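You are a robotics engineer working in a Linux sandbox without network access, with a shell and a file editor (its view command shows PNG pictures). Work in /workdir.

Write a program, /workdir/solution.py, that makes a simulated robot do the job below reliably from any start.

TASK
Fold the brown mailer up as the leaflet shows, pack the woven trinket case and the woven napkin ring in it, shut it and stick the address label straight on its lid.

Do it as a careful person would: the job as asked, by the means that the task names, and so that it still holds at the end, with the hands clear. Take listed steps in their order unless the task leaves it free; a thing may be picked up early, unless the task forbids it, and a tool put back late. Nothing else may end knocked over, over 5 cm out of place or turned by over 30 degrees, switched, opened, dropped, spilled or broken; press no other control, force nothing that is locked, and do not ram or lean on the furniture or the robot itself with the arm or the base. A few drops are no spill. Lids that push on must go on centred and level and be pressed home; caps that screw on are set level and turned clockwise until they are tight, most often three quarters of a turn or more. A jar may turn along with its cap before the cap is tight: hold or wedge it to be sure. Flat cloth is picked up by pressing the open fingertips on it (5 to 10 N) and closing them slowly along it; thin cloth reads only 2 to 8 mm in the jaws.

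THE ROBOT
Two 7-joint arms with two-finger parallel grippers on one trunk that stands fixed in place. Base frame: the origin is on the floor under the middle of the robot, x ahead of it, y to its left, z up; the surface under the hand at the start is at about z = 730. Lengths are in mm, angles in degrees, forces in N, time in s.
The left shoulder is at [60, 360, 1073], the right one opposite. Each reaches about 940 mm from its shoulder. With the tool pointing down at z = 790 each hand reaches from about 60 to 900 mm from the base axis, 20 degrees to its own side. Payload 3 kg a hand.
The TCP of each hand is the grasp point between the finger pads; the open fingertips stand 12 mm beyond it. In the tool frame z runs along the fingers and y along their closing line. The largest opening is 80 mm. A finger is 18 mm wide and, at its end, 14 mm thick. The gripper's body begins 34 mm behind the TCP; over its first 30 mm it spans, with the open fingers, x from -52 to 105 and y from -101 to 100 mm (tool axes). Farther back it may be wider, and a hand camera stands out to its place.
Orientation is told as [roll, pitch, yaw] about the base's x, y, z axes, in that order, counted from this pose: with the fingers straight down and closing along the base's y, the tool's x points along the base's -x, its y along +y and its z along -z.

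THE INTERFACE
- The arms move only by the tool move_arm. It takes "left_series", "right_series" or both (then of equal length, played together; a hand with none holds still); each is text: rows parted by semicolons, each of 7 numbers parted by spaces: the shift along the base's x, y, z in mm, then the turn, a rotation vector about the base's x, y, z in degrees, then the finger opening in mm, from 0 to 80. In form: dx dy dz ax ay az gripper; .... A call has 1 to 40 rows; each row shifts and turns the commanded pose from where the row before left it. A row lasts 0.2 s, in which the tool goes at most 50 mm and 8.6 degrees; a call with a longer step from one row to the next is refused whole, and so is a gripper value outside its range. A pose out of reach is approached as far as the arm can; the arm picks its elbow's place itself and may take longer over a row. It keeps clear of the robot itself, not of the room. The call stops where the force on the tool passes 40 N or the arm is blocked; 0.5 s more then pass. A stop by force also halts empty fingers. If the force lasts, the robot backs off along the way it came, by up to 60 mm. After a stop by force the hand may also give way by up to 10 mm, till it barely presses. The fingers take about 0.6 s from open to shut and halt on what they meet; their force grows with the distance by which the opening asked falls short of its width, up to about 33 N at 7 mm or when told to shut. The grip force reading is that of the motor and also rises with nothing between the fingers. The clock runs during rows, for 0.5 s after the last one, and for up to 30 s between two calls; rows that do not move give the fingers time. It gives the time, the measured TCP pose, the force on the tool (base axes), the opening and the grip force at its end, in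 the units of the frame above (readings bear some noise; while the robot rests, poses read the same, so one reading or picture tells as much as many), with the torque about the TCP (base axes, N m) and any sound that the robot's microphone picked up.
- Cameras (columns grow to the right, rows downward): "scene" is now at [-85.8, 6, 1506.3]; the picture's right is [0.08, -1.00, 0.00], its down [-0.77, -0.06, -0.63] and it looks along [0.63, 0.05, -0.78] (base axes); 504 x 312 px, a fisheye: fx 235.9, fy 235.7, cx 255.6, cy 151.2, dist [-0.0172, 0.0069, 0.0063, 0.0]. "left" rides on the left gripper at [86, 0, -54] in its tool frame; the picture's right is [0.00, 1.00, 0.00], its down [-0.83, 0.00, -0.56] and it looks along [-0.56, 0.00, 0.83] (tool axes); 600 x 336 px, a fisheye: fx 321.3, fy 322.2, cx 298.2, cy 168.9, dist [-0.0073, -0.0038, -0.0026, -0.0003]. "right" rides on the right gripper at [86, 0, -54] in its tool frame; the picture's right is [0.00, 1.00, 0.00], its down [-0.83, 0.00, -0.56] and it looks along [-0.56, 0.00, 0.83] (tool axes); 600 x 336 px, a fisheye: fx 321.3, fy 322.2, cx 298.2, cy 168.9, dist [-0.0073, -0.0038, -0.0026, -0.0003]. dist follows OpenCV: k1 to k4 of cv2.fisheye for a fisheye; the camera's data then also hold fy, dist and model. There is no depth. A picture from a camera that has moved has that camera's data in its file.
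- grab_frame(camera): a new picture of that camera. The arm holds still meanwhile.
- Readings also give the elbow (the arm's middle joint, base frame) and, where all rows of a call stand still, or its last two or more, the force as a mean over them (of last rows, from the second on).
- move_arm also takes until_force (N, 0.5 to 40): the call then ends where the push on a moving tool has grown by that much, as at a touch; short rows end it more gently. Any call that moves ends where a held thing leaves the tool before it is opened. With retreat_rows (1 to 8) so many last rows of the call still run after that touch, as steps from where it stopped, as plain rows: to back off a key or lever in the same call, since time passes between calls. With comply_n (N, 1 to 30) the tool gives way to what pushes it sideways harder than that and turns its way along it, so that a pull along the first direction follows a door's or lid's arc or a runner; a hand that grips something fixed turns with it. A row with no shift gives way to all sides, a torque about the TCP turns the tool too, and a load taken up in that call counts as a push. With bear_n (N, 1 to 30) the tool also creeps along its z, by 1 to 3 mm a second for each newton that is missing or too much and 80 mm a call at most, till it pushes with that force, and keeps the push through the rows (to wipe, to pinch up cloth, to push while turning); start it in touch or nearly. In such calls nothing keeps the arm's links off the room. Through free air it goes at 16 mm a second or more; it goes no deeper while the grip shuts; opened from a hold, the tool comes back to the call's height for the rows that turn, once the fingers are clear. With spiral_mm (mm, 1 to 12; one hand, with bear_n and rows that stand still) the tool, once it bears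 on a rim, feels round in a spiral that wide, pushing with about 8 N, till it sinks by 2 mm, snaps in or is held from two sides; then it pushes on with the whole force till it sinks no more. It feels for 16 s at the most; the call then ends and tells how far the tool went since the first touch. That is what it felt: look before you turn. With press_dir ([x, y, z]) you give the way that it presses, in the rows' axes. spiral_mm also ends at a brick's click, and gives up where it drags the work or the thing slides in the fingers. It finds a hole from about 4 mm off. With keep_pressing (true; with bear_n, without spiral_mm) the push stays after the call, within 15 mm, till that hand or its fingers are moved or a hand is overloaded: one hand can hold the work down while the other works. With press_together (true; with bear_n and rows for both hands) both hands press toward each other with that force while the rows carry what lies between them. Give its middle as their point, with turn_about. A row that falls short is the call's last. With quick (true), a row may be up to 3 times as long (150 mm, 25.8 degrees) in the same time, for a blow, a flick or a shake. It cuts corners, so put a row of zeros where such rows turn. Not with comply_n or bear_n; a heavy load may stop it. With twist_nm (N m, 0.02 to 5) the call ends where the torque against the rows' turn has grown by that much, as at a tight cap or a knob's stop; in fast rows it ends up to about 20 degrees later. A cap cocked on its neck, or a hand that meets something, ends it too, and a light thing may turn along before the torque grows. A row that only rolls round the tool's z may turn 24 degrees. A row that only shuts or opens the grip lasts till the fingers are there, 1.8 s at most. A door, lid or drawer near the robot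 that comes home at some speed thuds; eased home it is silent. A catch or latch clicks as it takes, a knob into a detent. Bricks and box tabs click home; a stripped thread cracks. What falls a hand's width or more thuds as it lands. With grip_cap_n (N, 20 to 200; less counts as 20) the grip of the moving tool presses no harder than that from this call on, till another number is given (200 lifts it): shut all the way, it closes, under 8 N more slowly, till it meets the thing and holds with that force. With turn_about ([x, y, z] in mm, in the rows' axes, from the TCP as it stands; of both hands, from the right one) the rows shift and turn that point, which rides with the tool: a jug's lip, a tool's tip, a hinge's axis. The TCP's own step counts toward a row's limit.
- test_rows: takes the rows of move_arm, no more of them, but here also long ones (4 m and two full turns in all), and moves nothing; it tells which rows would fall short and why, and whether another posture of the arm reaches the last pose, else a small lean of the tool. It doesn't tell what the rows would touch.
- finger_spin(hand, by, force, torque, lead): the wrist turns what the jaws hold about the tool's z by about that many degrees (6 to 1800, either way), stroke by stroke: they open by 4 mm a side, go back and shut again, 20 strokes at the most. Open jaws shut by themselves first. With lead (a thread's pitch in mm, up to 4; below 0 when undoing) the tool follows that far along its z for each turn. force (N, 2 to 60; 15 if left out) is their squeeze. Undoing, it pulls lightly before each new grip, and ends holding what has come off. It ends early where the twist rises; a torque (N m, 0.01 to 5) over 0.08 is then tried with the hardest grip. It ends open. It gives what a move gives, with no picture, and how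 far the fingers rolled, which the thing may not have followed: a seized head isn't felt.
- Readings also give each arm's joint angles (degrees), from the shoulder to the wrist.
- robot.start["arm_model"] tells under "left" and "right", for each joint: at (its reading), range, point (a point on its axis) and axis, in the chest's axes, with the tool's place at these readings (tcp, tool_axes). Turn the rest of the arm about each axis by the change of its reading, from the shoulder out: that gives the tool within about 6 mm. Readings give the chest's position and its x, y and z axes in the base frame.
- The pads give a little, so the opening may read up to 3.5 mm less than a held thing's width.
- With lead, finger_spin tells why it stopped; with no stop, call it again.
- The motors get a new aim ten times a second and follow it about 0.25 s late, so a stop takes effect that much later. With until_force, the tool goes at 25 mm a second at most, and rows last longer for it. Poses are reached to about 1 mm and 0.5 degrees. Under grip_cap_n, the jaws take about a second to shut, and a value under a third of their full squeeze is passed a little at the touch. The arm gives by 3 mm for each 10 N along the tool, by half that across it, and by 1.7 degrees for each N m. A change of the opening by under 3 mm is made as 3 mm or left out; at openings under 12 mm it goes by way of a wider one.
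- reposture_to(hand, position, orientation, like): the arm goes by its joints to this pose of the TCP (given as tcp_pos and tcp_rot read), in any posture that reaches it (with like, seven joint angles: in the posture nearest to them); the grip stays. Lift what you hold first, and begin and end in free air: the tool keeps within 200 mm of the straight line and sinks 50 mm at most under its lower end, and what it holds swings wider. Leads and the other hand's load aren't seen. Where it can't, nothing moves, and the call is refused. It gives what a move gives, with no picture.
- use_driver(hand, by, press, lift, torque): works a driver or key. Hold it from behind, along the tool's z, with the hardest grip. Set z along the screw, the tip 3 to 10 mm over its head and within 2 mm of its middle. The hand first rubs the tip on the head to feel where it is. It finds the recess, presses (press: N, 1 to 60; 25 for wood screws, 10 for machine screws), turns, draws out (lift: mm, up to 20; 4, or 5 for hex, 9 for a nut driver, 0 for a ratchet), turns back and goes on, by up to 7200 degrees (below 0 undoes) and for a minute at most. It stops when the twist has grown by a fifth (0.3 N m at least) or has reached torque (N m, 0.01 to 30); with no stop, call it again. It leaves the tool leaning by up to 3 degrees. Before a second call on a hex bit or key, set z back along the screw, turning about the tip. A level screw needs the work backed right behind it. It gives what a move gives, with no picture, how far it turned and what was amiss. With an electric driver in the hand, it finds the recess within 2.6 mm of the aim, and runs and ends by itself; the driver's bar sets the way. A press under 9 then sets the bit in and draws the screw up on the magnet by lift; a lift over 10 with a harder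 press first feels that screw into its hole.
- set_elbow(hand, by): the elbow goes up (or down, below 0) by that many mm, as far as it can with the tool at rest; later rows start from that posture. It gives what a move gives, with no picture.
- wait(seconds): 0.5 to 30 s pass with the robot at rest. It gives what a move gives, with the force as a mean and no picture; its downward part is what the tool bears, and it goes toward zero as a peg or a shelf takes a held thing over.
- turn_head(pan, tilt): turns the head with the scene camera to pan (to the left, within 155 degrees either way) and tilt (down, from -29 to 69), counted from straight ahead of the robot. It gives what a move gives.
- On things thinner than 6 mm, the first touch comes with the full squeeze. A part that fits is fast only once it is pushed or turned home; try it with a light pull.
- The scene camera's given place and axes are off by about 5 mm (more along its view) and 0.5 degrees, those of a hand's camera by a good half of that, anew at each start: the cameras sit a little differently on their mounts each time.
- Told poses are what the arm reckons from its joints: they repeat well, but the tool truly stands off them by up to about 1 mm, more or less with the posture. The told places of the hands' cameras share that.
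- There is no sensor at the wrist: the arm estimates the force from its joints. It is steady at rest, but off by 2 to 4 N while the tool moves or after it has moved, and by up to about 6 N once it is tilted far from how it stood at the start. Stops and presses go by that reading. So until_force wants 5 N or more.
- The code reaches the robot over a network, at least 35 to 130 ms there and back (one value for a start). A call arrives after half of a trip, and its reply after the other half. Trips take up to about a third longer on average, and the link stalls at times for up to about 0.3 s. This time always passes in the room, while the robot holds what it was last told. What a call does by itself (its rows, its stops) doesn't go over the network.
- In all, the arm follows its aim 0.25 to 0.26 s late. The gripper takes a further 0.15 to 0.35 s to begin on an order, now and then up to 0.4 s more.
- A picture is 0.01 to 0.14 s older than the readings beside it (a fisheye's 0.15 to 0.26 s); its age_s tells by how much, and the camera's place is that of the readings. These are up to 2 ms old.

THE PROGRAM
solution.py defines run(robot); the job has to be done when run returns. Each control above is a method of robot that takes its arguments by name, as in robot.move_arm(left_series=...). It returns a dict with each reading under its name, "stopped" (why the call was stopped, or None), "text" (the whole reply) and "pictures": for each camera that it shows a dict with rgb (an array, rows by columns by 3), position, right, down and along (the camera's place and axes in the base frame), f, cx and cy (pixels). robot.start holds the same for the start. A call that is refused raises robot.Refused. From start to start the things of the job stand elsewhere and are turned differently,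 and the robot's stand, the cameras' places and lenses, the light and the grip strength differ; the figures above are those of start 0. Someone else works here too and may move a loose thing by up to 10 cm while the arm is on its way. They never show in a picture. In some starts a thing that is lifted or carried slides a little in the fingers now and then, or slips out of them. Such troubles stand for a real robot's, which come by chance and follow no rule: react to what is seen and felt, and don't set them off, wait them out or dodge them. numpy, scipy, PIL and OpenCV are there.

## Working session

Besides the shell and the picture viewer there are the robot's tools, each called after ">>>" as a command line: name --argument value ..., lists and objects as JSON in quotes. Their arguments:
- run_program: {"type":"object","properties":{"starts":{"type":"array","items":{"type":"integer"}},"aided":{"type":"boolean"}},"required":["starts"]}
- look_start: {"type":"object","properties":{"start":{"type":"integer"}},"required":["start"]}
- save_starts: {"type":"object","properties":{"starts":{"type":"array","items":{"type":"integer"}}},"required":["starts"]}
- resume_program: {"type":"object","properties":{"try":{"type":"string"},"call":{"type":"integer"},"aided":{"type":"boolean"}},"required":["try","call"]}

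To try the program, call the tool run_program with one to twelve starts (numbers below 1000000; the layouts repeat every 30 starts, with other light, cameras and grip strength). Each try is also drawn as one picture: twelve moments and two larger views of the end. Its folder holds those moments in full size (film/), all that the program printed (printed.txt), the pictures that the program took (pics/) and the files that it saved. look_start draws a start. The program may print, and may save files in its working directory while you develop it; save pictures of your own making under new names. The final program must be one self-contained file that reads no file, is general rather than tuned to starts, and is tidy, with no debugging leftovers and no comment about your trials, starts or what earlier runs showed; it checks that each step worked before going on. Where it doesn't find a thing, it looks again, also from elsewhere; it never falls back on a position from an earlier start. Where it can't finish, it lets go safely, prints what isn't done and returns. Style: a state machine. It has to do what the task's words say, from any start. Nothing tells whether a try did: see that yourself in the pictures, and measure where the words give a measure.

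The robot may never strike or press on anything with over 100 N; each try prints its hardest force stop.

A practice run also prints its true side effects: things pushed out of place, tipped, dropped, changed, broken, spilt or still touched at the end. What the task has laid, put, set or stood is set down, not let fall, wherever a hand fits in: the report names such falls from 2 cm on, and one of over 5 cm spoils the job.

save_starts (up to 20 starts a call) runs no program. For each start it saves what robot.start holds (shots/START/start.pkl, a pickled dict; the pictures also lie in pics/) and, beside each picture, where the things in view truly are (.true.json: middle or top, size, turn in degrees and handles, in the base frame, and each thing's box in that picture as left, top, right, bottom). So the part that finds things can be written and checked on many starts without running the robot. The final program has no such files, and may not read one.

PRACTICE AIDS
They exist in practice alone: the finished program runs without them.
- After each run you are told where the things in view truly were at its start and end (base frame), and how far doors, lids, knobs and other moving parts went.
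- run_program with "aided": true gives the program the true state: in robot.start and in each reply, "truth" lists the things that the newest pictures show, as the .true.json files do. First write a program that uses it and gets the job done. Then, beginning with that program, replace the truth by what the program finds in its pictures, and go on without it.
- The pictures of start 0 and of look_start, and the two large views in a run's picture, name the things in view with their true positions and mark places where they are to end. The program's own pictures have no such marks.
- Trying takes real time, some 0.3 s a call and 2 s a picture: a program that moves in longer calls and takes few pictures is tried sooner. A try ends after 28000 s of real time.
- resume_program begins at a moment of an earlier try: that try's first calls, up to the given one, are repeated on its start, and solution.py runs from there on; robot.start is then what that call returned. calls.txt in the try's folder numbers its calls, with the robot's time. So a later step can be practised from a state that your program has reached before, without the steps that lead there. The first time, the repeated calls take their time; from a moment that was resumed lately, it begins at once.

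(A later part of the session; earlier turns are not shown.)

>>> run_program --starts '[0,4,13,24,22,21]' --aided true

```text
start 0: the program ran to its end; ended at 280 s after 161 calls; force stops 0; side effects: order box front is still touched; order box left side is still touched; order box left inner is still touched; picture: runs/065_start0/film.png
truly, at the start (base frame, mm): brown mailer middle [410.0, -30.0, 731.0], turned -84.0 degrees; woven trinket case middle [421.0, 275.0, 741.0], turned -167.0 degrees; brown mailer inside top [414.0, -30.0, 733.0], turned -84.0 degrees; woven napkin ring middle [534.0, 216.0, 740.0], turned 26.0 degrees; address label middle [689.0, -242.0, 805.0], turned -92.0 degrees; label feeder middle [732.0, -243.0, 767.0], turned -92.0 degrees; brown mailer right lid wing middle [578.0, -116.0, 731.0], turned to 0.0 degrees (shut 90.0, open 0.0); brown mailer right back ear middle [499.0, -134.0, 731.0], turned to 0.0 degrees (shut 90.0, open 0.0); brown mailer right inner wall middle [429.0, -214.0, 731.0], turned to -0.0 degrees (shut 90.0, open 0.0); brown mailer right wall top middle [425.0, -183.0, 731.0], turned to -0.0 degrees (shut 90.0, open 0.0); brown mailer right outer wall middle [422.0, -152.0, 731.0], turned to -0.0 degrees (shut 90.0, open 0.0); brown mailer lid middle [567.0, -14.0, 731.0], turned to -0.0 degrees (shut 90.0, open 0.0); brown mailer tuck flap middle [642.0, -6.0, 731.0], turned to -0.0 degrees (shut 90.0, open 0.0); brown mailer back wall middle [489.0, -22.0, 731.0], turned to -0.0 degrees (shut 90.0, open 0.0); brown mailer right front ear middle [343.0, -150.0, 731.0], turned to -0.0 degrees (shut 90.0, open 0.0); brown mailer left lid wing middle [557.0, 88.0, 731.0], turned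 to 0.0 degrees (shut 90.0, open 0.0)
truly, at the end (base frame, mm): brown mailer middle [472.0, 0.0, 732.0], turned -90.0 degrees; woven trinket case middle [390.0, 280.0, 741.0], turned -167.0 degrees; brown mailer inside top [476.0, 0.0, 734.0], turned -90.0 degrees; woven napkin ring middle [610.0, 279.0, 740.0], turned 26.0 degrees; brown mailer left inner wall middle [471.0, 83.0, 766.0], turned to 116.7 degrees (shut 90.0, open 0.0); brown mailer left outer wall middle [471.0, 93.0, 761.0], turned to 89.8 degrees (shut 90.0, open 0.0); brown mailer left front ear middle [440.0, 90.0, 761.0], turned to 89.5 degrees (shut 90.0, open 0.0); brown mailer left wall top middle [471.0, 90.0, 792.0], turned to 53.8 degrees (shut 90.0, open 0.0); brown mailer right front ear middle [441.0, -91.0, 760.0], turned to 87.2 degrees (shut 90.0, open 0.0); brown mailer left back ear middle [515.0, 90.0, 767.0], turned to 89.6 degrees (shut 90.0, open 0.0); brown mailer front wall middle [418.0, 0.0, 760.0], turned to 85.2 degrees (shut 90.0, open 0.0); brown mailer right outer wall middle [472.0, -122.0, 732.0], turned to 0.5 degrees (shut 90.0, open 0.0); brown mailer right back ear middle [516.0, -91.0, 766.0], turned to 85.9 degrees (shut 90.0, open 0.0); brown mailer right wall top middle [472.0, -154.0, 732.0], turned to 0.0 degrees (shut 90.0, open 0.0); brown mailer back wall middle [536.0, 0.0, 758.0], turned to 62.6 degrees (shut 90.0, open 0.0); brown mailer right inner wall middle [473.0, -185.0, 732.0], turned to -0.0 degrees (shut 90.0, open 0.0)
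truly, parts that move: brown mailer right lid wing turns from 90 (shut) to 0 (open) degrees: 0 at the start, -0.4 to 0.6 on the way, -0.4 at the end; brown mailer right back ear turns from 90 (shut) to 0 (open) degrees: 0 at the start, 0 to 146.8 on the way, 85.9 at the end; brown mailer right inner wall turns from 90 (shut) to 0 (open) degrees: -0 at the start, -0 to -0 on the way, -0 at the end; brown mailer right wall top turns from 90 (shut) to 0 (open) degrees: -0 at the start, -0 to -0 on the way, 0 at the end; brown mailer right outer wall turns from 90 (shut) to 0 (open) degrees: -0 at the start, -0 to 8.8 on the way, 0.5 at the end; brown mailer lid turns from 90 (shut) to 0 (open) degrees: -0 at the start, -0 to 4.8 on the way, 1.2 at the end; brown mailer tuck flap turns from 90 (shut) to 0 (open) degrees: -0 at the start, -0 to -0 on the way, 0 at the end; brown mailer back wall turns from 90 (shut) to 0 (open) degrees: -0 at the start, -0 to 138.5 on the way, 62.6 at the end

start 4: the program ran to its end; ended at 608 s after 323 calls; force stops 0; side effects: none; picture: runs/065_start4/film.png
truly, at the start (base frame, mm): brown mailer middle [397.0, -54.0, 731.0], turned -93.0 degrees; woven trinket case middle [322.0, 227.0, 741.0], turned 58.0 degrees; brown mailer inside top [401.0, -54.0, 733.0], turned -93.0 degrees; woven napkin ring middle [515.0, 232.0, 740.0], turned -118.0 degrees; address label middle [387.0, -434.0, 805.0], turned -101.0 degrees; brown mailer right back ear middle [470.0, -170.0, 731.0], turned to 0.0 degrees (shut 90.0, open 0.0); brown mailer right inner wall middle [389.0, -238.0, 731.0], turned to -0.0 degrees (shut 90.0, open 0.0); label feeder middle [429.0, -442.0, 767.0], turned -101.0 degrees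; brown mailer left inner wall middle [406.0, 131.0, 731.0], turned to -0.0 degrees (shut 90.0, open 0.0); brown mailer right wall top middle [390.0, -207.0, 731.0], turned to -0.0 degrees (shut 90.0, open 0.0); brown mailer right lid wing middle [551.0, -164.0, 731.0], turned to 0.0 degrees (shut 90.0, open 0.0); brown mailer left lid wing middle [561.0, 41.0, 731.0], turned to 0.0 degrees (shut 90.0, open 0.0); brown mailer left back ear middle [481.0, 55.0, 731.0], turned to 0.0 degrees (shut 90.0, open 0.0); brown mailer right outer wall middle [391.0, -176.0, 731.0], turned to -0.0 degrees (shut 90.0, open 0.0); brown mailer left wall top middle [404.0, 100.0, 731.0], turned to -0.0 degrees (shut 90.0, open 0.0); brown mailer left outer wall middle [403.0, 68.0, 731.0], turned to -0.0 degrees (shut 90.0, open 0.0)
truly, at the end (base frame, mm): address label middle [519.0, 11.0, 788.0], turned -91.0 degrees; label feeder middle [430.0, -442.0, 767.0], turned -101.0 degrees; brown mailer left wall top middle [515.0, 124.0, 789.0], turned to 88.6 degrees (shut 90.0, open 0.0); leaflet middle [770.0, -206.0, 863.0], turned -91.0 degrees; brown mailer left outer wall middle [515.0, 127.0, 760.0], turned to 89.5 degrees (shut 90.0, open 0.0); brown mailer left inner wall middle [515.0, 120.0, 761.0], turned to 90.7 degrees (shut 90.0, open 0.0); brown mailer left lid wing middle [516.0, 115.0, 766.0], turned to 91.1 degrees (shut 90.0, open 0.0); brown mailer right wall top middle [514.0, -57.0, 789.0], turned to 89.6 degrees (shut 90.0, open 0.0)
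truly, parts that move: brown mailer right back ear turns from 90 (shut) to 0 (open) degrees: 0 at the start, 0 to 146.3 on the way, 89.4 at the end; brown mailer right inner wall turns from 90 (shut) to 0 (open) degrees: -0 at the start, -0 to 108.2 on the way, 89.7 at the end; brown mailer left inner wall turns from 90 (shut) to 0 (open) degrees: -0 at the start, -0 to 117.1 on the way, 90.7 at the end; brown mailer right wall top turns from 90 (shut) to 0 (open) degrees: -0 at the start, -0 to 98.1 on the way, 89.6 at the end; brown mailer right lid wing turns from 90 (shut) to 0 (open) degrees: 0 at the start, -0.1 to 172 on the way, 95.3 at the end; brown mailer left lid wing turns from 90 (shut) to 0 (open) degrees: 0 at the start, -0.7 to 172 on the way, 91.1 at the end; brown mailer left back ear turns from 90 (shut) to 0 (open) degrees: 0 at the start, -1.7 to 145 on the way, 89.4 at the end; brown mailer right outer wall turns from 90 (shut) to 0 (open) degrees: -0 at the start, -0 to 90.4 on the way, 89.5 at the end

start 13: the program ran to its end; ended at 139 s after 83 calls; force stops 3, the hardest at 40 N; side effects: none; picture: runs/065_start13/film.png
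truly, at the start (base frame, mm): brown mailer middle [552.0, 26.0, 731.0], turned 3.0 degrees; woven trinket case middle [578.0, 342.0, 741.0], turned -22.0 degrees; brown mailer inside top [552.0, 30.0, 733.0], turned 3.0 degrees; woven napkin ring middle [394.0, 310.0, 740.0], turned -106.0 degrees; address label middle [665.0, -166.0, 805.0], turned -93.0 degrees; brown mailer tuck flap middle [538.0, 259.0, 731.0], turned to -0.0 degrees (shut 90.0, open 0.0); brown mailer lid middle [542.0, 184.0, 731.0], turned to -0.0 degrees (shut 90.0, open 0.0); brown mailer left lid wing middle [440.0, 178.0, 731.0], turned to 0.0 degrees (shut 90.0, open 0.0); brown mailer right lid wing middle [645.0, 191.0, 731.0], turned to 0.0 degrees (shut 90.0, open 0.0); brown mailer front wall middle [557.0, -54.0, 731.0], turned to 0.0 degrees (shut 90.0, open 0.0); brown mailer back wall middle [547.0, 106.0, 731.0], turned to -0.0 degrees (shut 90.0, open 0.0); label feeder middle [708.0, -168.0, 767.0], turned -93.0 degrees; brown mailer left front ear middle [444.0, -59.0, 731.0], turned to -0.0 degrees (shut 90.0, open 0.0); brown mailer right front ear middle [669.0, -46.0, 731.0], turned to -0.0 degrees (shut 90.0, open 0.0); brown mailer left back ear middle [435.0, 97.0, 731.0], turned to 0.0 degrees (shut 90.0, open 0.0); brown mailer right back ear middle [659.0, 111.0, 731.0], turned to 0.0 degrees (shut 90.0, open 0.0)
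truly, at the end (base frame, mm): brown mailer middle [586.0, 38.0, 732.0], turned -31.0 degrees; woven trinket case middle [578.0, 342.0, 741.0], turned -22.0 degrees; brown mailer inside top [588.0, 41.0, 733.0], turned -31.0 degrees; woven napkin ring middle [409.0, 420.0, 740.0], turned -103.0 degrees; address label middle [666.0, -166.0, 805.0], turned -93.0 degrees; brown mailer left lid wing middle [579.0, 227.0, 732.0], turned to 0.0 degrees (shut 90.0, open 0.0); brown mailer tuck flap middle [705.0, 238.0, 732.0], turned to -0.0 degrees (shut 90.0, open 0.0); brown mailer left back ear middle [530.0, 162.0, 735.0], turned to 9.4 degrees (shut 90.0, open 0.0); label feeder middle [709.0, -168.0, 767.0], turned -93.0 degrees; brown mailer lid middle [667.0, 174.0, 732.0], turned to 0.0 degrees (shut 90.0, open 0.0); brown mailer left inner wall middle [427.0, 132.0, 732.0], turned to -0.0 degrees (shut 90.0, open 0.0); brown mailer left wall top middle [454.0, 116.0, 732.0], turned to -0.0 degrees (shut 90.0, open 0.0); brown mailer left outer wall middle [481.0, 100.0, 732.0], turned to -0.0 degrees (shut 90.0, open 0.0)
truly, parts that move: brown mailer tuck flap turns from 90 (shut) to 0 (open) degrees: -0 at the start, -0 to -0 on the way, -0 at the end; brown mailer lid turns from 90 (shut) to 0 (open) degrees: -0 at the start, -0 to -0 on the way, 0 at the end; brown mailer left lid wing turns from 90 (shut) to 0 (open) degrees: 0 at the start, 0 to 0 on the way, 0 at the end; brown mailer right lid wing turns from 90 (shut) to 0 (open) degrees: 0 at the start, 0 to 0 on the way, 0 at the end; brown mailer front wall turns from 90 (shut) to 0 (open) degrees: 0 at the start, 0 to 0 on the way, 0 at the end; brown mailer back wall turns from 90 (shut) to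 0 (open) degrees: -0 at the start, -0 to -0 on the way, 0 at the end; brown mailer left front ear turns from 90 (shut) to 0 (open) degrees: -0 at the start, -0 to -0 on the way, 0 at the end; brown mailer right front ear turns from 90 (shut) to 0 (open) degrees: -0 at the start, -0 to 0.4 on the way, 0.4 at the end

start 24: the program ran to its end; ended at 146 s after 99 calls; force stops 0; side effects: order box front is still touched; picture: runs/065_start24/film.png
truly, at the start (base frame, mm): brown mailer middle [601.0, -61.0, 731.0], turned -72.0 degrees; woven trinket case middle [659.0, 304.0, 741.0], turned 60.0 degrees; brown mailer inside top [605.0, -60.0, 733.0], turned -72.0 degrees; woven napkin ring middle [707.0, 210.0, 740.0], turned 35.0 degrees; address label middle [755.0, -342.0, 805.0], turned -61.0 degrees; brown mailer right front ear middle [562.0, -193.0, 731.0], turned to -0.0 degrees (shut 90.0, open 0.0); brown mailer front wall middle [526.0, -86.0, 731.0], turned to 0.0 degrees (shut 90.0, open 0.0); brown mailer left inner wall middle [543.0, 114.0, 731.0], turned to -0.0 degrees (shut 90.0, open 0.0); brown mailer right outer wall middle [640.0, -177.0, 731.0], turned to -0.0 degrees (shut 90.0, open 0.0); brown mailer right wall top middle [650.0, -207.0, 731.0], turned to -0.0 degrees (shut 90.0, open 0.0); brown mailer right inner wall middle [660.0, -237.0, 731.0], turned to -0.0 degrees (shut 90.0, open 0.0); brown mailer left wall top middle [553.0, 85.0, 731.0], turned to -0.0 degrees (shut 90.0, open 0.0); brown mailer left back ear middle [640.0, 70.0, 731.0], turned to 0.0 degrees (shut 90.0, open 0.0); brown mailer left lid wing middle [720.0, 86.0, 731.0], turned to 0.0 degrees (shut 90.0, open 0.0); brown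 mailer left outer wall middle [563.0, 55.0, 731.0], turned to -0.0 degrees (shut 90.0, open 0.0); brown mailer right back ear middle [711.0, -143.0, 731.0], turned to 0.0 degrees (shut 90.0, open 0.0)
truly, at the end (base frame, mm): brown mailer middle [578.0, -58.0, 769.0], turned -90.0 degrees; brown mailer inside top [576.0, -58.0, 765.0], turned -90.0 degrees; address label middle [755.0, -342.0, 805.0], turned -61.0 degrees; brown mailer left front ear middle [634.0, 54.0, 825.0], turned to 0.0 degrees (shut 90.0, open 0.0); brown mailer front wall middle [634.0, -59.0, 825.0], turned to -0.4 degrees (shut 90.0, open 0.0); brown mailer left outer wall middle [579.0, 64.0, 769.0], turned to -0.2 degrees (shut 90.0, open 0.0); brown mailer left lid wing middle [650.0, 44.0, 732.0], turned to 0.2 degrees (shut 90.0, open 0.0); brown mailer lid middle [649.0, -59.0, 732.0], turned to 0.9 degrees (shut 90.0, open 0.0); brown mailer left wall top middle [579.0, 96.0, 769.0], turned to 0.0 degrees (shut 90.0, open 0.0); brown mailer left back ear middle [570.0, 54.0, 732.0], turned to 0.1 degrees (shut 90.0, open 0.0); brown mailer back wall middle [571.0, -58.0, 732.0], turned to 134.1 degrees (shut 90.0, open 0.0); brown mailer left inner wall middle [579.0, 127.0, 769.0], turned to 0.0 degrees (shut 90.0, open 0.0); brown mailer tuck flap middle [724.0, -59.0, 732.0], turned to 0.0 degrees (shut 90.0, open 0.0); brown mailer right inner wall middle [577.0, -243.0, 769.0], turned to 0.0 degrees (shut 90.0, open 0.0); brown mailer right front ear middle [633.0, -171.0, 825.0], turned to 0.3 degrees (shut 90.0, open 0.0); brown mailer right wall top middle [577.0, -212.0, 769.0], turned to 0.0 degrees (shut 90.0, open 0.0)
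truly, parts that move: brown mailer right front ear turns from 90 (shut) to 0 (open) degrees: -0 at the start, -0 to 0.3 on the way, 0.3 at the end; brown mailer front wall turns from 90 (shut) to 0 (open) degrees: 0 at the start, -0.4 to 11.5 on the way, -0.4 at the end; brown mailer left inner wall turns from 90 (shut) to 0 (open) degrees: -0 at the start, -0 to -0 on the way, 0 at the end; brown mailer right outer wall turns from 90 (shut) to 0 (open) degrees: -0 at the start, -0 to 0.1 on the way, 0.1 at the end; brown mailer right wall top turns from 90 (shut) to 0 (open) degrees: -0 at the start, -0 to -0 on the way, 0 at the end; brown mailer right inner wall turns from 90 (shut) to 0 (open) degrees: -0 at the start, -0 to -0 on the way, 0 at the end; brown mailer left wall top turns from 90 (shut) to 0 (open) degrees: -0 at the start, -0 to -0 on the way, 0 at the end; brown mailer left back ear turns from 90 (shut) to 0 (open) degrees: 0 at the start, 0 to 0.3 on the way, 0.1 at the end

start 22: the program ran to its end; ended at 141 s after 86 calls; force stops 0; side effects: order box front is still touched; picture: runs/065_start22/film.png
truly, at the start (base frame, mm): brown mailer middle [379.0, 125.0, 731.0], turned -85.0 degrees; woven trinket case middle [579.0, 410.0, 741.0], turned -10.0 degrees; brown mailer inside top [383.0, 126.0, 733.0], turned -85.0 degrees; woven napkin ring middle [618.0, 302.0, 740.0], turned -169.0 degrees; address label middle [494.0, -205.0, 805.0], turned -109.0 degrees; brown mailer right back ear middle [466.0, 20.0, 731.0], turned to 0.0 degrees (shut 90.0, open 0.0); brown mailer right lid wing middle [545.0, 36.0, 731.0], turned to 0.0 degrees (shut 90.0, open 0.0); brown mailer right outer wall middle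 [388.0, 4.0, 731.0], turned to -0.0 degrees (shut 90.0, open 0.0); brown mailer right wall top middle [391.0, -28.0, 731.0], turned to -0.0 degrees (shut 90.0, open 0.0); brown mailer right inner wall middle [394.0, -59.0, 731.0], turned to -0.0 degrees (shut 90.0, open 0.0); brown mailer left inner wall middle [363.0, 310.0, 731.0], turned to -0.0 degrees (shut 90.0, open 0.0); brown mailer back wall middle [458.0, 132.0, 731.0], turned to -0.0 degrees (shut 90.0, open 0.0); brown mailer left wall top middle [366.0, 279.0, 731.0], turned to -0.0 degrees (shut 90.0, open 0.0); brown mailer lid middle [536.0, 138.0, 731.0], turned to -0.0 degrees (shut 90.0, open 0.0); brown mailer left back ear middle [448.0, 244.0, 731.0], turned to 0.0 degrees (shut 90.0, open 0.0); brown mailer left outer wall middle [369.0, 247.0, 731.0], turned to -0.0 degrees (shut 90.0, open 0.0)
truly, at the end (base frame, mm): brown mailer middle [435.0, 222.0, 732.0], turned -90.0 degrees; woven trinket case middle [578.0, 498.0, 741.0], turned -10.0 degrees; brown mailer inside top [439.0, 222.0, 733.0], turned -90.0 degrees; address label middle [494.0, -205.0, 805.0], turned -109.0 degrees; brown mailer right wall top middle [435.0, 68.0, 732.0], turned to -0.0 degrees (shut 90.0, open 0.0); brown mailer left front ear middle [382.0, 335.0, 758.0], turned to 0.0 degrees (shut 90.0, open 0.0); brown mailer right outer wall middle [435.0, 100.0, 732.0], turned to 0.2 degrees (shut 90.0, open 0.0); brown mailer right back ear middle [476.0, 120.0, 763.0], turned to 56.4 degrees (shut 90.0, open 0.0); brown mailer right inner wall middle [435.0, 37.0, 732.0], turned to 0.0 degrees (shut 90.0, open 0.0); brown mailer front wall middle [382.0, 222.0, 760.0], turned to 85.3 degrees (shut 90.0,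 open 0.0); brown mailer right front ear middle [382.0, 110.0, 759.0], turned to 0.0 degrees (shut 90.0, open 0.0); brown mailer left outer wall middle [435.0, 344.0, 732.0], turned to 0.6 degrees (shut 90.0, open 0.0); brown mailer right lid wing middle [517.0, 120.0, 835.0], turned to -0.4 degrees (shut 90.0, open 0.0); brown mailer left wall top middle [436.0, 376.0, 732.0], turned to 0.0 degrees (shut 90.0, open 0.0); brown mailer left back ear middle [494.0, 335.0, 758.0], turned to 0.2 degrees (shut 90.0, open 0.0); brown mailer left inner wall middle [436.0, 407.0, 732.0], turned to 0.0 degrees (shut 90.0, open 0.0)
truly, parts that move: brown mailer right back ear turns from 90 (shut) to 0 (open) degrees: 0 at the start, 0 to 114.3 on the way, 56.4 at the end; brown mailer right lid wing turns from 90 (shut) to 0 (open) degrees: 0 at the start, -0.4 to 0.8 on the way, -0.4 at the end; brown mailer right outer wall turns from 90 (shut) to 0 (open) degrees: -0 at the start, -0 to 0.2 on the way, 0.2 at the end; brown mailer right wall top turns from 90 (shut) to 0 (open) degrees: -0 at the start, -0 to -0 on the way, -0 at the end; brown mailer right inner wall turns from 90 (shut) to 0 (open) degrees: -0 at the start, -0 to -0 on the way, 0 at the end; brown mailer left inner wall turns from 90 (shut) to 0 (open) degrees: -0 at the start, -0 to -0 on the way, 0 at the end; brown mailer back wall turns from 90 (shut) to 0 (open) degrees: -0 at the start, -0.1 to 138.6 on the way, 73.8 at the end; brown mailer left wall top turns from 90 (shut) to 0 (open) degrees: -0 at the start, -0 to -0 on the way, 0 at the end

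start 21: the program ran to its end; ended at 132 s after 80 calls; force stops 4, the hardest at 45 N; side effects: none; picture: runs/065_start21/film.png
truly, at the start (base frame, mm): brown mailer middle [545.0, -71.0, 731.0], turned 62.0 degrees; woven trinket case middle [464.0, 148.0, 741.0], turned -40.0 degrees; brown mailer inside top [541.0, -69.0, 733.0], turned 62.0 degrees; woven napkin ring middle [624.0, 256.0, 740.0], turned -25.0 degrees; address label middle [499.0, -373.0, 805.0], turned -90.0 degrees; label feeder middle [542.0, -373.0, 767.0], turned -90.0 degrees; brown mailer left inner wall middle [458.0, -234.0, 731.0], turned to -0.0 degrees (shut 90.0, open 0.0); brown mailer left front ear middle [561.0, -207.0, 731.0], turned to -0.0 degrees (shut 90.0, open 0.0); brown mailer left wall top middle [472.0, -206.0, 731.0], turned to -0.0 degrees (shut 90.0, open 0.0); brown mailer right inner wall middle [632.0, 93.0, 731.0], turned to 0.0 degrees (shut 90.0, open 0.0); brown mailer left outer wall middle [487.0, -178.0, 731.0], turned to -0.0 degrees (shut 90.0, open 0.0); brown mailer right wall top middle [617.0, 65.0, 731.0], turned to 0.0 degrees (shut 90.0, open 0.0); brown mailer right back ear middle [528.0, 66.0, 731.0], turned to 0.0 degrees (shut 90.0, open 0.0); brown mailer left back ear middle [422.0, -133.0, 731.0], turned to 0.0 degrees (shut 90.0, open 0.0); brown mailer right outer wall middle [602.0, 37.0, 731.0], turned to -0.0 degrees (shut 90.0, open 0.0); brown mailer right lid wing middle [453.0, 95.0, 731.0], turned to -0.0 degrees (shut 90.0, open 0.0)
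truly, at the end (base frame, mm): brown mailer middle [482.0, -83.0, 732.0], turned -15.0 degrees; woven trinket case middle [408.0, 380.0, 741.0], turned -40.0 degrees; brown mailer inside top [483.0, -80.0, 733.0], turned -15.0 degrees; woven napkin ring middle [629.0, 379.0, 740.0], turned -23.0 degrees; address label middle [499.0, -373.0, 805.0], turned -90.0 degrees; label feeder middle [542.0, -373.0, 767.0], turned -90.0 degrees; brown mailer right front ear middle [570.0, -189.0, 732.0], turned to 0.0 degrees (shut 90.0, open 0.0); brown mailer front wall middle [462.0, -160.0, 732.0], turned to 0.0 degrees (shut 90.0, open 0.0); brown mailer tuck flap middle [543.0, 142.0, 732.0], turned to 0.0 degrees (shut 90.0, open 0.0); brown mailer right outer wall middle [600.0, -115.0, 732.0], turned to -0.0 degrees (shut 90.0, open 0.0); brown mailer right wall top middle [631.0, -123.0, 732.0], turned to 0.1 degrees (shut 90.0, open 0.0); leaflet middle [848.0, -211.0, 863.0], turned -91.0 degrees; brown mailer right inner wall middle [661.0, -131.0, 732.0], turned to 0.0 degrees (shut 90.0, open 0.0)
truly, parts that move: brown mailer left inner wall turns from 90 (shut) to 0 (open) degrees: -0 at the start, -0 to -0 on the way, 0 at the end; brown mailer left front ear turns from 90 (shut) to 0 (open) degrees: -0 at the start, -0 to -0 on the way, 0 at the end; brown mailer left wall top turns from 90 (shut) to 0 (open) degrees: -0 at the start, -0 to 0.3 on the way, 0.3 at the end; brown mailer right inner wall turns from 90 (shut) to 0 (open) degrees: 0 at the start, 0 to 0 on the way, 0 at the end; brown mailer left outer wall turns from 90 (shut) to 0 (open) degrees: -0 at the start, -0 to -0 on the way, -0 at the end; brown mailer right wall top turns from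 90 (shut) to 0 (open) degrees: 0 at the start, 0 to 0.1 on the way, 0.1 at the end; brown mailer right back ear turns from 90 (shut) to 0 (open) degrees: 0 at the start, 0 to 0.1 on the way, 0.1 at the end; brown mailer left back ear turns from 90 (shut) to 0 (open) degrees: 0 at the start, 0 to 0 on the way, 0 at the end
```

```bash
cd /workdir/fin; ./L 065_start4 42 200; ./L 065_start0 24 200
```

```text
22:05:41
#### 065_start4
285 t530 pose_for_ r[0,20,189] g39.7 F[0,1,-4] |  
286 test right hand would fall short: row 3, 4 (row 3: the arm would meet the robot's body; short by 24.0 mm and 0.0 degrees; another posture of the arm reaches the last pose)
   way 40.63373563617449 20 [-134.    51.9   61.9  165.6 -145.1    7.8  -20.8]
287 t531 pose_for_ r[0,20,190] g39.7 F[-1,0,-1] |  
288 test every row is in reach
289 t533 take_labe r[1,-40,100] g39.7 F[1,-1,0] |  
290 t534 take_labe r[0,-22,77] g39.7 F[1,1,0] |  
291 t535 take_labe r[0,-22,84] g1.3 F[1,5,22] | label[381,-432,827,-101,56] 
292 t538 take_labe r[0,-14,107] g0.3 F[2,-1,-3] | label[397,-436,827,-101,31] 
293 t540 take_labe r[0,0,160] g0.3 F[1,1,0] | label[400,-436,868,-101,57] 
== stick_label call 293 t540 cpu8 [   6    1   -2  140   24   40 -105] [-135   40   79  163 -131   -1  -16]
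294 t544 locate l[1,-30,187] g80.0 F[-2,-3,0] |  
   fit 296 PARCEL ['left'] q0.73 [514.1  37.4 -90.9] moved [ 0.3  0.3 -0. ] err [-2.5  1.   0.1]
297 t551 stick_lab l[-120,103,174] g15.7 F[-2,-3,1] |  
298 t552 untwist l[-120,101,173] g15.7 F[-3,-1,-1] |  
299 t553 stick_lab r[474,-121,189] g0.3 F[0,2,-2] | label[400,-437,897,-101,57] 
300 t558 stick_lab r[25,-8,188] g0.3 F[1,-1,-1] | label[524,13,898,-92,46] 
301 t559 stick_lab r[25,-8,118] g0.3 F[0,-2,-2] | label[524,12,828,-91,45] 
302 t560 stick_lab r[25,-5,103] g0.3 F[0,-1,-3] | label[529,12,816,-91,40] 
303 t563 stick_lab r[26,-19,71] g0.3 F[1,2,-2] | label[521,12,800,-91,3] 
304 t565 stick_lab l[24,28,72] g15.7 F[-1,-3,-2] |  
305 t566 stick_lab l[24,28,64] g15.7 F[-2,-4,0] |  
306 t568 bear l[25,28,63] g15.7 F[-4,-1,9] | label[521,12,799,-91,7] 
307 t570 stick_lab r[25,-16,76] g12.5 F[2,0,-2] | label[520,12,800,-91,18] 
308 t572 stick_lab r[26,-28,77] g12.5 F[2,1,-4] | label[519,12,796,-91,12] 
309 t574 stick_lab r[26,-46,79] g12.5 F[0,-1,-1] | label[518,12,789,-91,3] 
310 t577 stick_lab r[195,-26,186] g12.5 F[0,-1,-2] |  
311 t578 let_up l[25,30,75] g15.7 F[-3,-3,-4] |  
312 t585 stick_lab l[25,-25,68] g18.9 F[-2,-2,-3] |  
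313 t591 locate l[1,-31,187] g80.0 F[-2,-2,-1] |  
   fit 315 PARCEL ['left'] q0.73 [515.9  36.4 -90.8] moved [1.  1.8 0.1] err [-2.4  1.8  0.2]
   fit 315 STUCK ['left'] q0.79 [518.7  13.9 -91.9] moved [-2.6 -0.6 -1.1] err [-2.9 -0.4 -0.9]
316 t593 withdraw l[0,-32,188] g80.0 F[-2,-2,-1] |  
317 t594 withdraw l[0,-32,228] g80.0 F[-1,-2,-1] |  
318 t596 withdraw r[195,-28,186] g27.5 F[0,-2,-3] |  
319 t597 withdraw r[195,-28,232] g27.5 F[0,1,-4] |  
320 t601 rest l[-441,521,278] g80.0 F[-2,0,1] r[439,519,278] g79.7 F[-1,0,2] |  
321 t603 untwist l[-441,520,278] g80.0 F[-3,-1,0] |  
322 t606 untwist r[440,519,277] g79.7 F[-1,-2,0] |  
323 t608 untwist r[440,520,278] g79.7 F[0,-1,1] |  
The mailer is packed and labelled.
END t608 label[519,11,788,-91,3] mailer[514,34,731,-91,0] back=91 front=89 LbackEar=89 LfrontEar=89 Linner=91 Lwing=91 Louter=90 Ltop=89 lid=92 RbackEar=89 RfrontEar=89 Rinner=90 Rwing=95 Router=90 Rt
22:05:41
#### 065_start0
137 t242 left_ears l[-49,7,169] g75.6 F[-2,3,0] | back=92 
138 t244 left_ears l[-190,84,235] g75.6 F[2,0,-2] | back=79 
== left_wall call 138 t244 cpu5 [ 20   5  -2 126   2  54 -73] [ 26  25  13 148   9  -1 -63]
139 t246 locate_he l[-200,-10,180] g79.6 F[-1,2,2] |  
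   fit 141 L1 ['left'] q0.94 [468.3  -0.1 -89.9] moved [ 0.3 -0.1 -0. ] err [-0.9 -2.7  0.1]
142 t249 wedge_und l[-257,-15,86] g0.0 F[-1,1,-1] |  
143 t250 wedge_und l[-238,-14,8] g0.0 F[-1,1,0] r[73,-50,29] g2.9 F[-3,-2,5] | mailer[471,-2,746,-90,9] Router=9 
144 t252 wedge_und l[-211,-14,9] g0.0 F[-3,1,-2] |  
145 t253 wedge_und r[69,-49,26] g2.5 F[2,-1,9] | mailer[472,-1,732,-90,0] Linner=4 Louter=8 Ltop=5 Router=1 
146 t258 fold_side l[-108,-15,92] g0.0 F[-4,1,-1] | LbackEar=80 Linner=9 Louter=74 Ltop=23 
147 t259 fold_side l[-228,-15,116] g0.0 F[0,2,-1] | back=61 Linner=2 Louter=32 Ltop=11 
148 t262 fold_side l[-230,-9,51] g50.0 F[-5,3,2] | LbackEar=47 Linner=6 Louter=26 Ltop=19 
149 t266 fold_side l[-139,-10,95] g50.0 F[-3,2,-2] | LbackEar=78 Louter=69 Ltop=34 
150 t267 fold_side l[-99,-11,92] g50.0 F[-2,2,0] | LbackEar=91 Louter=90 Ltop=38 
151 t269 fold_side l[-86,-10,65] g69.8 F[-1,0,2] | LbackEar=94 Linner=28 Ltop=60 
152 t271 fold_side l[-83,-11,35] g65.9 F[0,0,3] | LbackEar=89 Linner=62 Louter=87 Ltop=65 
153 t272 fold_side l[-84,-10,22] g38.2 F[1,1,4] | Linner=92 Ltop=58 
154 t273 fold_side l[-85,-10,20] g23.8 F[5,0,3] | mailer[471,2,731,-89,0] Linner=106 Ltop=54 
155 t275 lock_wall l[-86,-10,20] g15.5 F[-1,0,5] | mailer[472,-1,731,-90,0] Linner=116 Louter=90 
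156 t277 lock_wall l[-87,-10,21] g14.8 F[2,0,-2] |  
157 t278 lock_wall l[-87,-10,21] g14.8 F[1,0,-2] |  
158 t280 lock_wall l[-87,-10,21] g14.8 F[-1,0,-1] |  
TROUBLE left_wall the inner wall isn't folded in
END t280 label[689,-242,805,-92,0] mailer[472,0,732,-90,0] back=63 front=85 LbackEar=90 LfrontEar=90 Linner=117 Louter=90 Ltop=54 RbackEar=86 RfrontEar=87 feeder[732,-243,767,-92,0] ring[610,279,740,2
```

```bash
cd /workdir/fin; for s in 22 24; do ./L 065_start$s 7 420 's/x/x/' | grep -v ^END; done; grep -h "bring_to\|ground\|feel_down\|fit.*BLANK" ../runs/065_start13/log.txt | sed 's/ J\[\[.*//' | tail -32 | cut -c1-190
```

```text
22:05:41
#### 065_start22
   fit 79 R1 ['right'] q0.68 [435.  222.4 -90. ] moved [2.6 0.  0. ] err [-0.4  0.   0. ]
80 t132 fold_ears r[172,54,38] g35.5 F[0,-1,0] |   J[[10,40,34,121,72,8,-126]]
81 t136 fold_ears r[69,8,33] g35.5 F[-1,-1,-1] | back=74 RbackEar=114  J[[38,45,20,101,131,-2,-128]]
82 t140 fold_ears r[165,21,32] g0.0 F[0,1,-1] | RbackEar=56  J[[38,50,16,89,154,-32,-122]]
83 t141 fold_ears r[149,20,28] g0.0 F[0,-1,0] |  !! right hand out of reach, approached as far as the arm can: row 3 (row 3: joint 5, 6 at its end (1 is at the shoulder); short by 8.0 mm and 0.0 degrees)  J[[43,52,10,85,163,-33,-129]]
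TROUBLE right_ears out of reach, approached as far as the arm can: row 3 (row 3: joint 5, 6 at its end (1 is at the shoulder); short by 8.0 mm and 0.0
22:05:41
#### 065_start24
92 t136 raise_wal l[-69,51,131] g2.7 F[0,-2,2] | mailer[614,-58,783,-92,88] back=88  J[[-1,36,34,107,-17,38,-51]]
93 t138 let_up r[36,104,18] g0.0 F[0,3,0] |   J[[-4,58,28,84,-2,57,-145]]
94 t141 raise_wal r[260,20,190] g0.0 F[0,2,1] |   J[[-21,8,22,132,18,42,-102]]
95 t143 raise_wal l[-69,52,132] g2.7 F[1,1,1] | mailer[557,-58,784,-90,77] back=75 front=12  J[[-2,28,37,121,-15,31,-48]]
96 t146 raise_wal l[-69,140,95] g2.7 F[2,3,4] | mailer[578,-58,769,-90,135] back=134 front=-0 !! left hand out of reach, approached as far as the arm can: row 10 (row 10: the arm is stretched; short by 10.0 mm and 4.0 degrees)  J[[13,81,34,28,-4,109,-56]]
TROUBLE raise_walls out of reach, approached as far as the arm can: row 10 (row 10: the arm is stretched; short by 10.0 mm and 4.0
25 t38 feel_down l[-22,-1,10] g5.1 F[0,-1,2] | ring[409,420,741,-103,0] !! touch 
== bring_to_brink call 28 t41 cpu3 [-32   0  18 164   0  16 -14] [ 32  -4   5 138   1  45  36]
29 t46 bring_to_ l[-92,385,150] g0.0 F[0,-1,0] r[41,723,153] g0.0 F[-1,-2,-1] |  
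   fit 33 BLANK ['left', 'right'] q0.75 [551.2  25.9   3.5] moved [-2.6 -1.6 -0.2] err [-0.8 -0.1  0.5]
34 t51 bring_to_ l[-91.1,382.8,5.1] g0.0 F[0,-1,1] r[43,720,8] g0.0 F[-2,-2,1] |  
35 t53 feel_down l[-90.9,382.9,0.1] g0.0 F[-1,-1,2] |  !! touch 
   ground -1 0.09999999999997655
36 t56 feel_down r[42.9,720.3,3.5] g0.0 F[-1,0,0] |  !! touch 
   ground 1 -0.19723891668615146
37 t57 bring_to_ l[-81.1,393.3,0.9] g0.0 F[0,0,0] r[33.3,711.0,4.5] g0.0 F[1,0,0] |  
38 t71 bring_to_ l[-182.4,493.0,0.8] g0.0 F[-4,-3,2] r[150.3,438.2,4.8] g0.0 F[-1,-2,0] | mailer[585,36,732,-30,0] !! touch 
bring_to_brink: a finger caught on the table
== bring_to_brink call 42 t80 cpu4 [  1  -6  22 141   3  44 -70] [ 32  -9   5 145 -30  51 -62]
43 t83 bring_to_ l[-91,383,150] g0.0 F[0,0,2] r[42,722,154] g0.0 F[1,-2,0] |  
   fit 47 BLANK ['left', 'right'] q0.01 [549.8  26.1   0.6] moved [-1.4  0.3 -2.9] err [-25.  -28.8  31.6]
   fit 47 BLANK ['left', 'right'] q0.09 [649.7  36.2 -11.3] moved [ 2.5 -7.2  1.2] err [55.6 31.3 19.7]
   fit 53 BLANK ['scene'] q0.99 [596.6  39.6 -30.7] moved [-3.  -2.3 -0.7] err [8.3 6.8 0.3]
== bring_to_brink call 53 t95 cpu6 [ -18  -10    8  138    2   52 -101] [ -19  -10    9  138    2   52 -101]
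54 t100 bring_to_ l[-193,494,150] g0.0 F[0,-1,1] r[113,699,154] g0.0 F[0,-1,0] |  
   fit 58 BLANK ['left', 'right'] q0.67 [586.5  38.  -30.6] moved [-7.9 -6.5  0.1] err [0.5 0.2 0.4]
59 t104 bring_to_ l[-192,485,71] g0.0 F[-2,-1,1] r[114,691,78] g0.9 F[-2,3,1] |  !! stopped in row 5 (right hand): the force on the tool passed its limit at 40 N (the readings are from after
bring_to_brink: stopped in row 5 (right hand): the force on the tool passed its limit at 40 N (the readings are from after the stop); the commanded pose is now the measured one
== bring_to_brink call 63 t111 cpu7 [ 10  -7  12 143   2  44 -70] [ 14  37  18  82 -32  78 -50]
64 t113 bring_to_ l[-191,484,150] g0.0 F[-1,0,1] r[115,689,153] g0.0 F[-1,-2,-1] |  
   fit 67 BLANK ['left', 'right'] q0.72 [586.3  38.2 -30.6] moved [-0.3  0.1  0. ] err [0.2 0.3 0.4]
68 t116 bring_to_ l[-191,484,56] g0.0 F[-1,1,0] r[113,694,78] g9.9 F[-1,2,3] |  !! stopped in row 6 (right hand): the force on the tool passed its limit at 40 N (the readings are from after 
bring_to_brink: stopped in row 6 (right hand): the force on the tool passed its limit at 40 N (the readings are from after the stop); the commanded pose is now the measured one
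== bring_to_brink call 72 t123 cpu7 [  9  -8  13 144   2  44 -70] [ 15  37  17  81 -31  78 -50]
73 t125 bring_to_ l[-190,484,150] g0.0 F[0,0,0] r[114,689,154] g0.0 F[1,-2,-1] |  
   fit 76 BLANK ['left', 'right'] q0.69 [586.2  38.1 -30.6] moved [-0.1 -0.1  0. ] err [0.1 0.2 0.4]
77 t128 bring_to_ l[-191,485,70] g0.0 F[0,0,-1] r[112,689,78] g2.1 F[-1,-2,-2] |  !! stopped in row 5 (right hand): the force on the tool passed its limit at 40 N (the readings are from afte
bring_to_brink: stopped in row 5 (right hand): the force on the tool passed its limit at 40 N (the readings are from after the stop); the commanded pose is now the measured one
```

```bash
cd /workdir/fin; ls; wc -l p*.py; cat mk; cat L; ls ../ | head -50
```

```text
L
dev.py
ed.py
full.py
mk
p1.py
p2.py
p3.py
p4.py
p5.py
p6.py
probe1.py
probe2.py
scene.pkl
t_cal.py
t_col.py
t_edge.py
t_lab.py
t_lab2.py
t_lay.py
t_plan.py
t_post.py
t_scene.py
t_sim.py
t_sim2.py
t_sim3.py
t_sim4.py
t_thing.py
t_tw.py
  177 p1.py
  269 p2.py
  248 p3.py
  293 p4.py
  178 p5.py
  544 p6.py
   31 probe1.py
   30 probe2.py
 1770 total
#!/bin/bash
# mk [STOP] [STRICT] [RESUME]
cd /workdir/fin; cat p1.py p2.py p3.py p4.py p5.py p6.py > full.py
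if [ "$1" == final ]; then grep -v "# DEV" full.py > ../solution.py; else
(cat full.py dev.py; echo "STOP='${1:-}'; STRICT=${2:-1}; RESUME='${3:+/workdir/runs/$3}'") > ../solution.py; fi
python3 -m pyflakes full.py 2>/dev/null; python3 -c "import ast;ast.parse(open('../solution.py').read())"
#!/bin/bash
# L prefix [tail lines] [width]
cd /workdir/runs; date +%T; for r in $1*; do echo "#### $r"; tail -${2:-30} $r/log.txt | sed "${4:-s/ J\[\[.*//}" | cut -c1-${3:-210}; tail -3 $r/printed.txt; done
dev
fin
pics
runs
shots
solution.py
start0
summ.py
```

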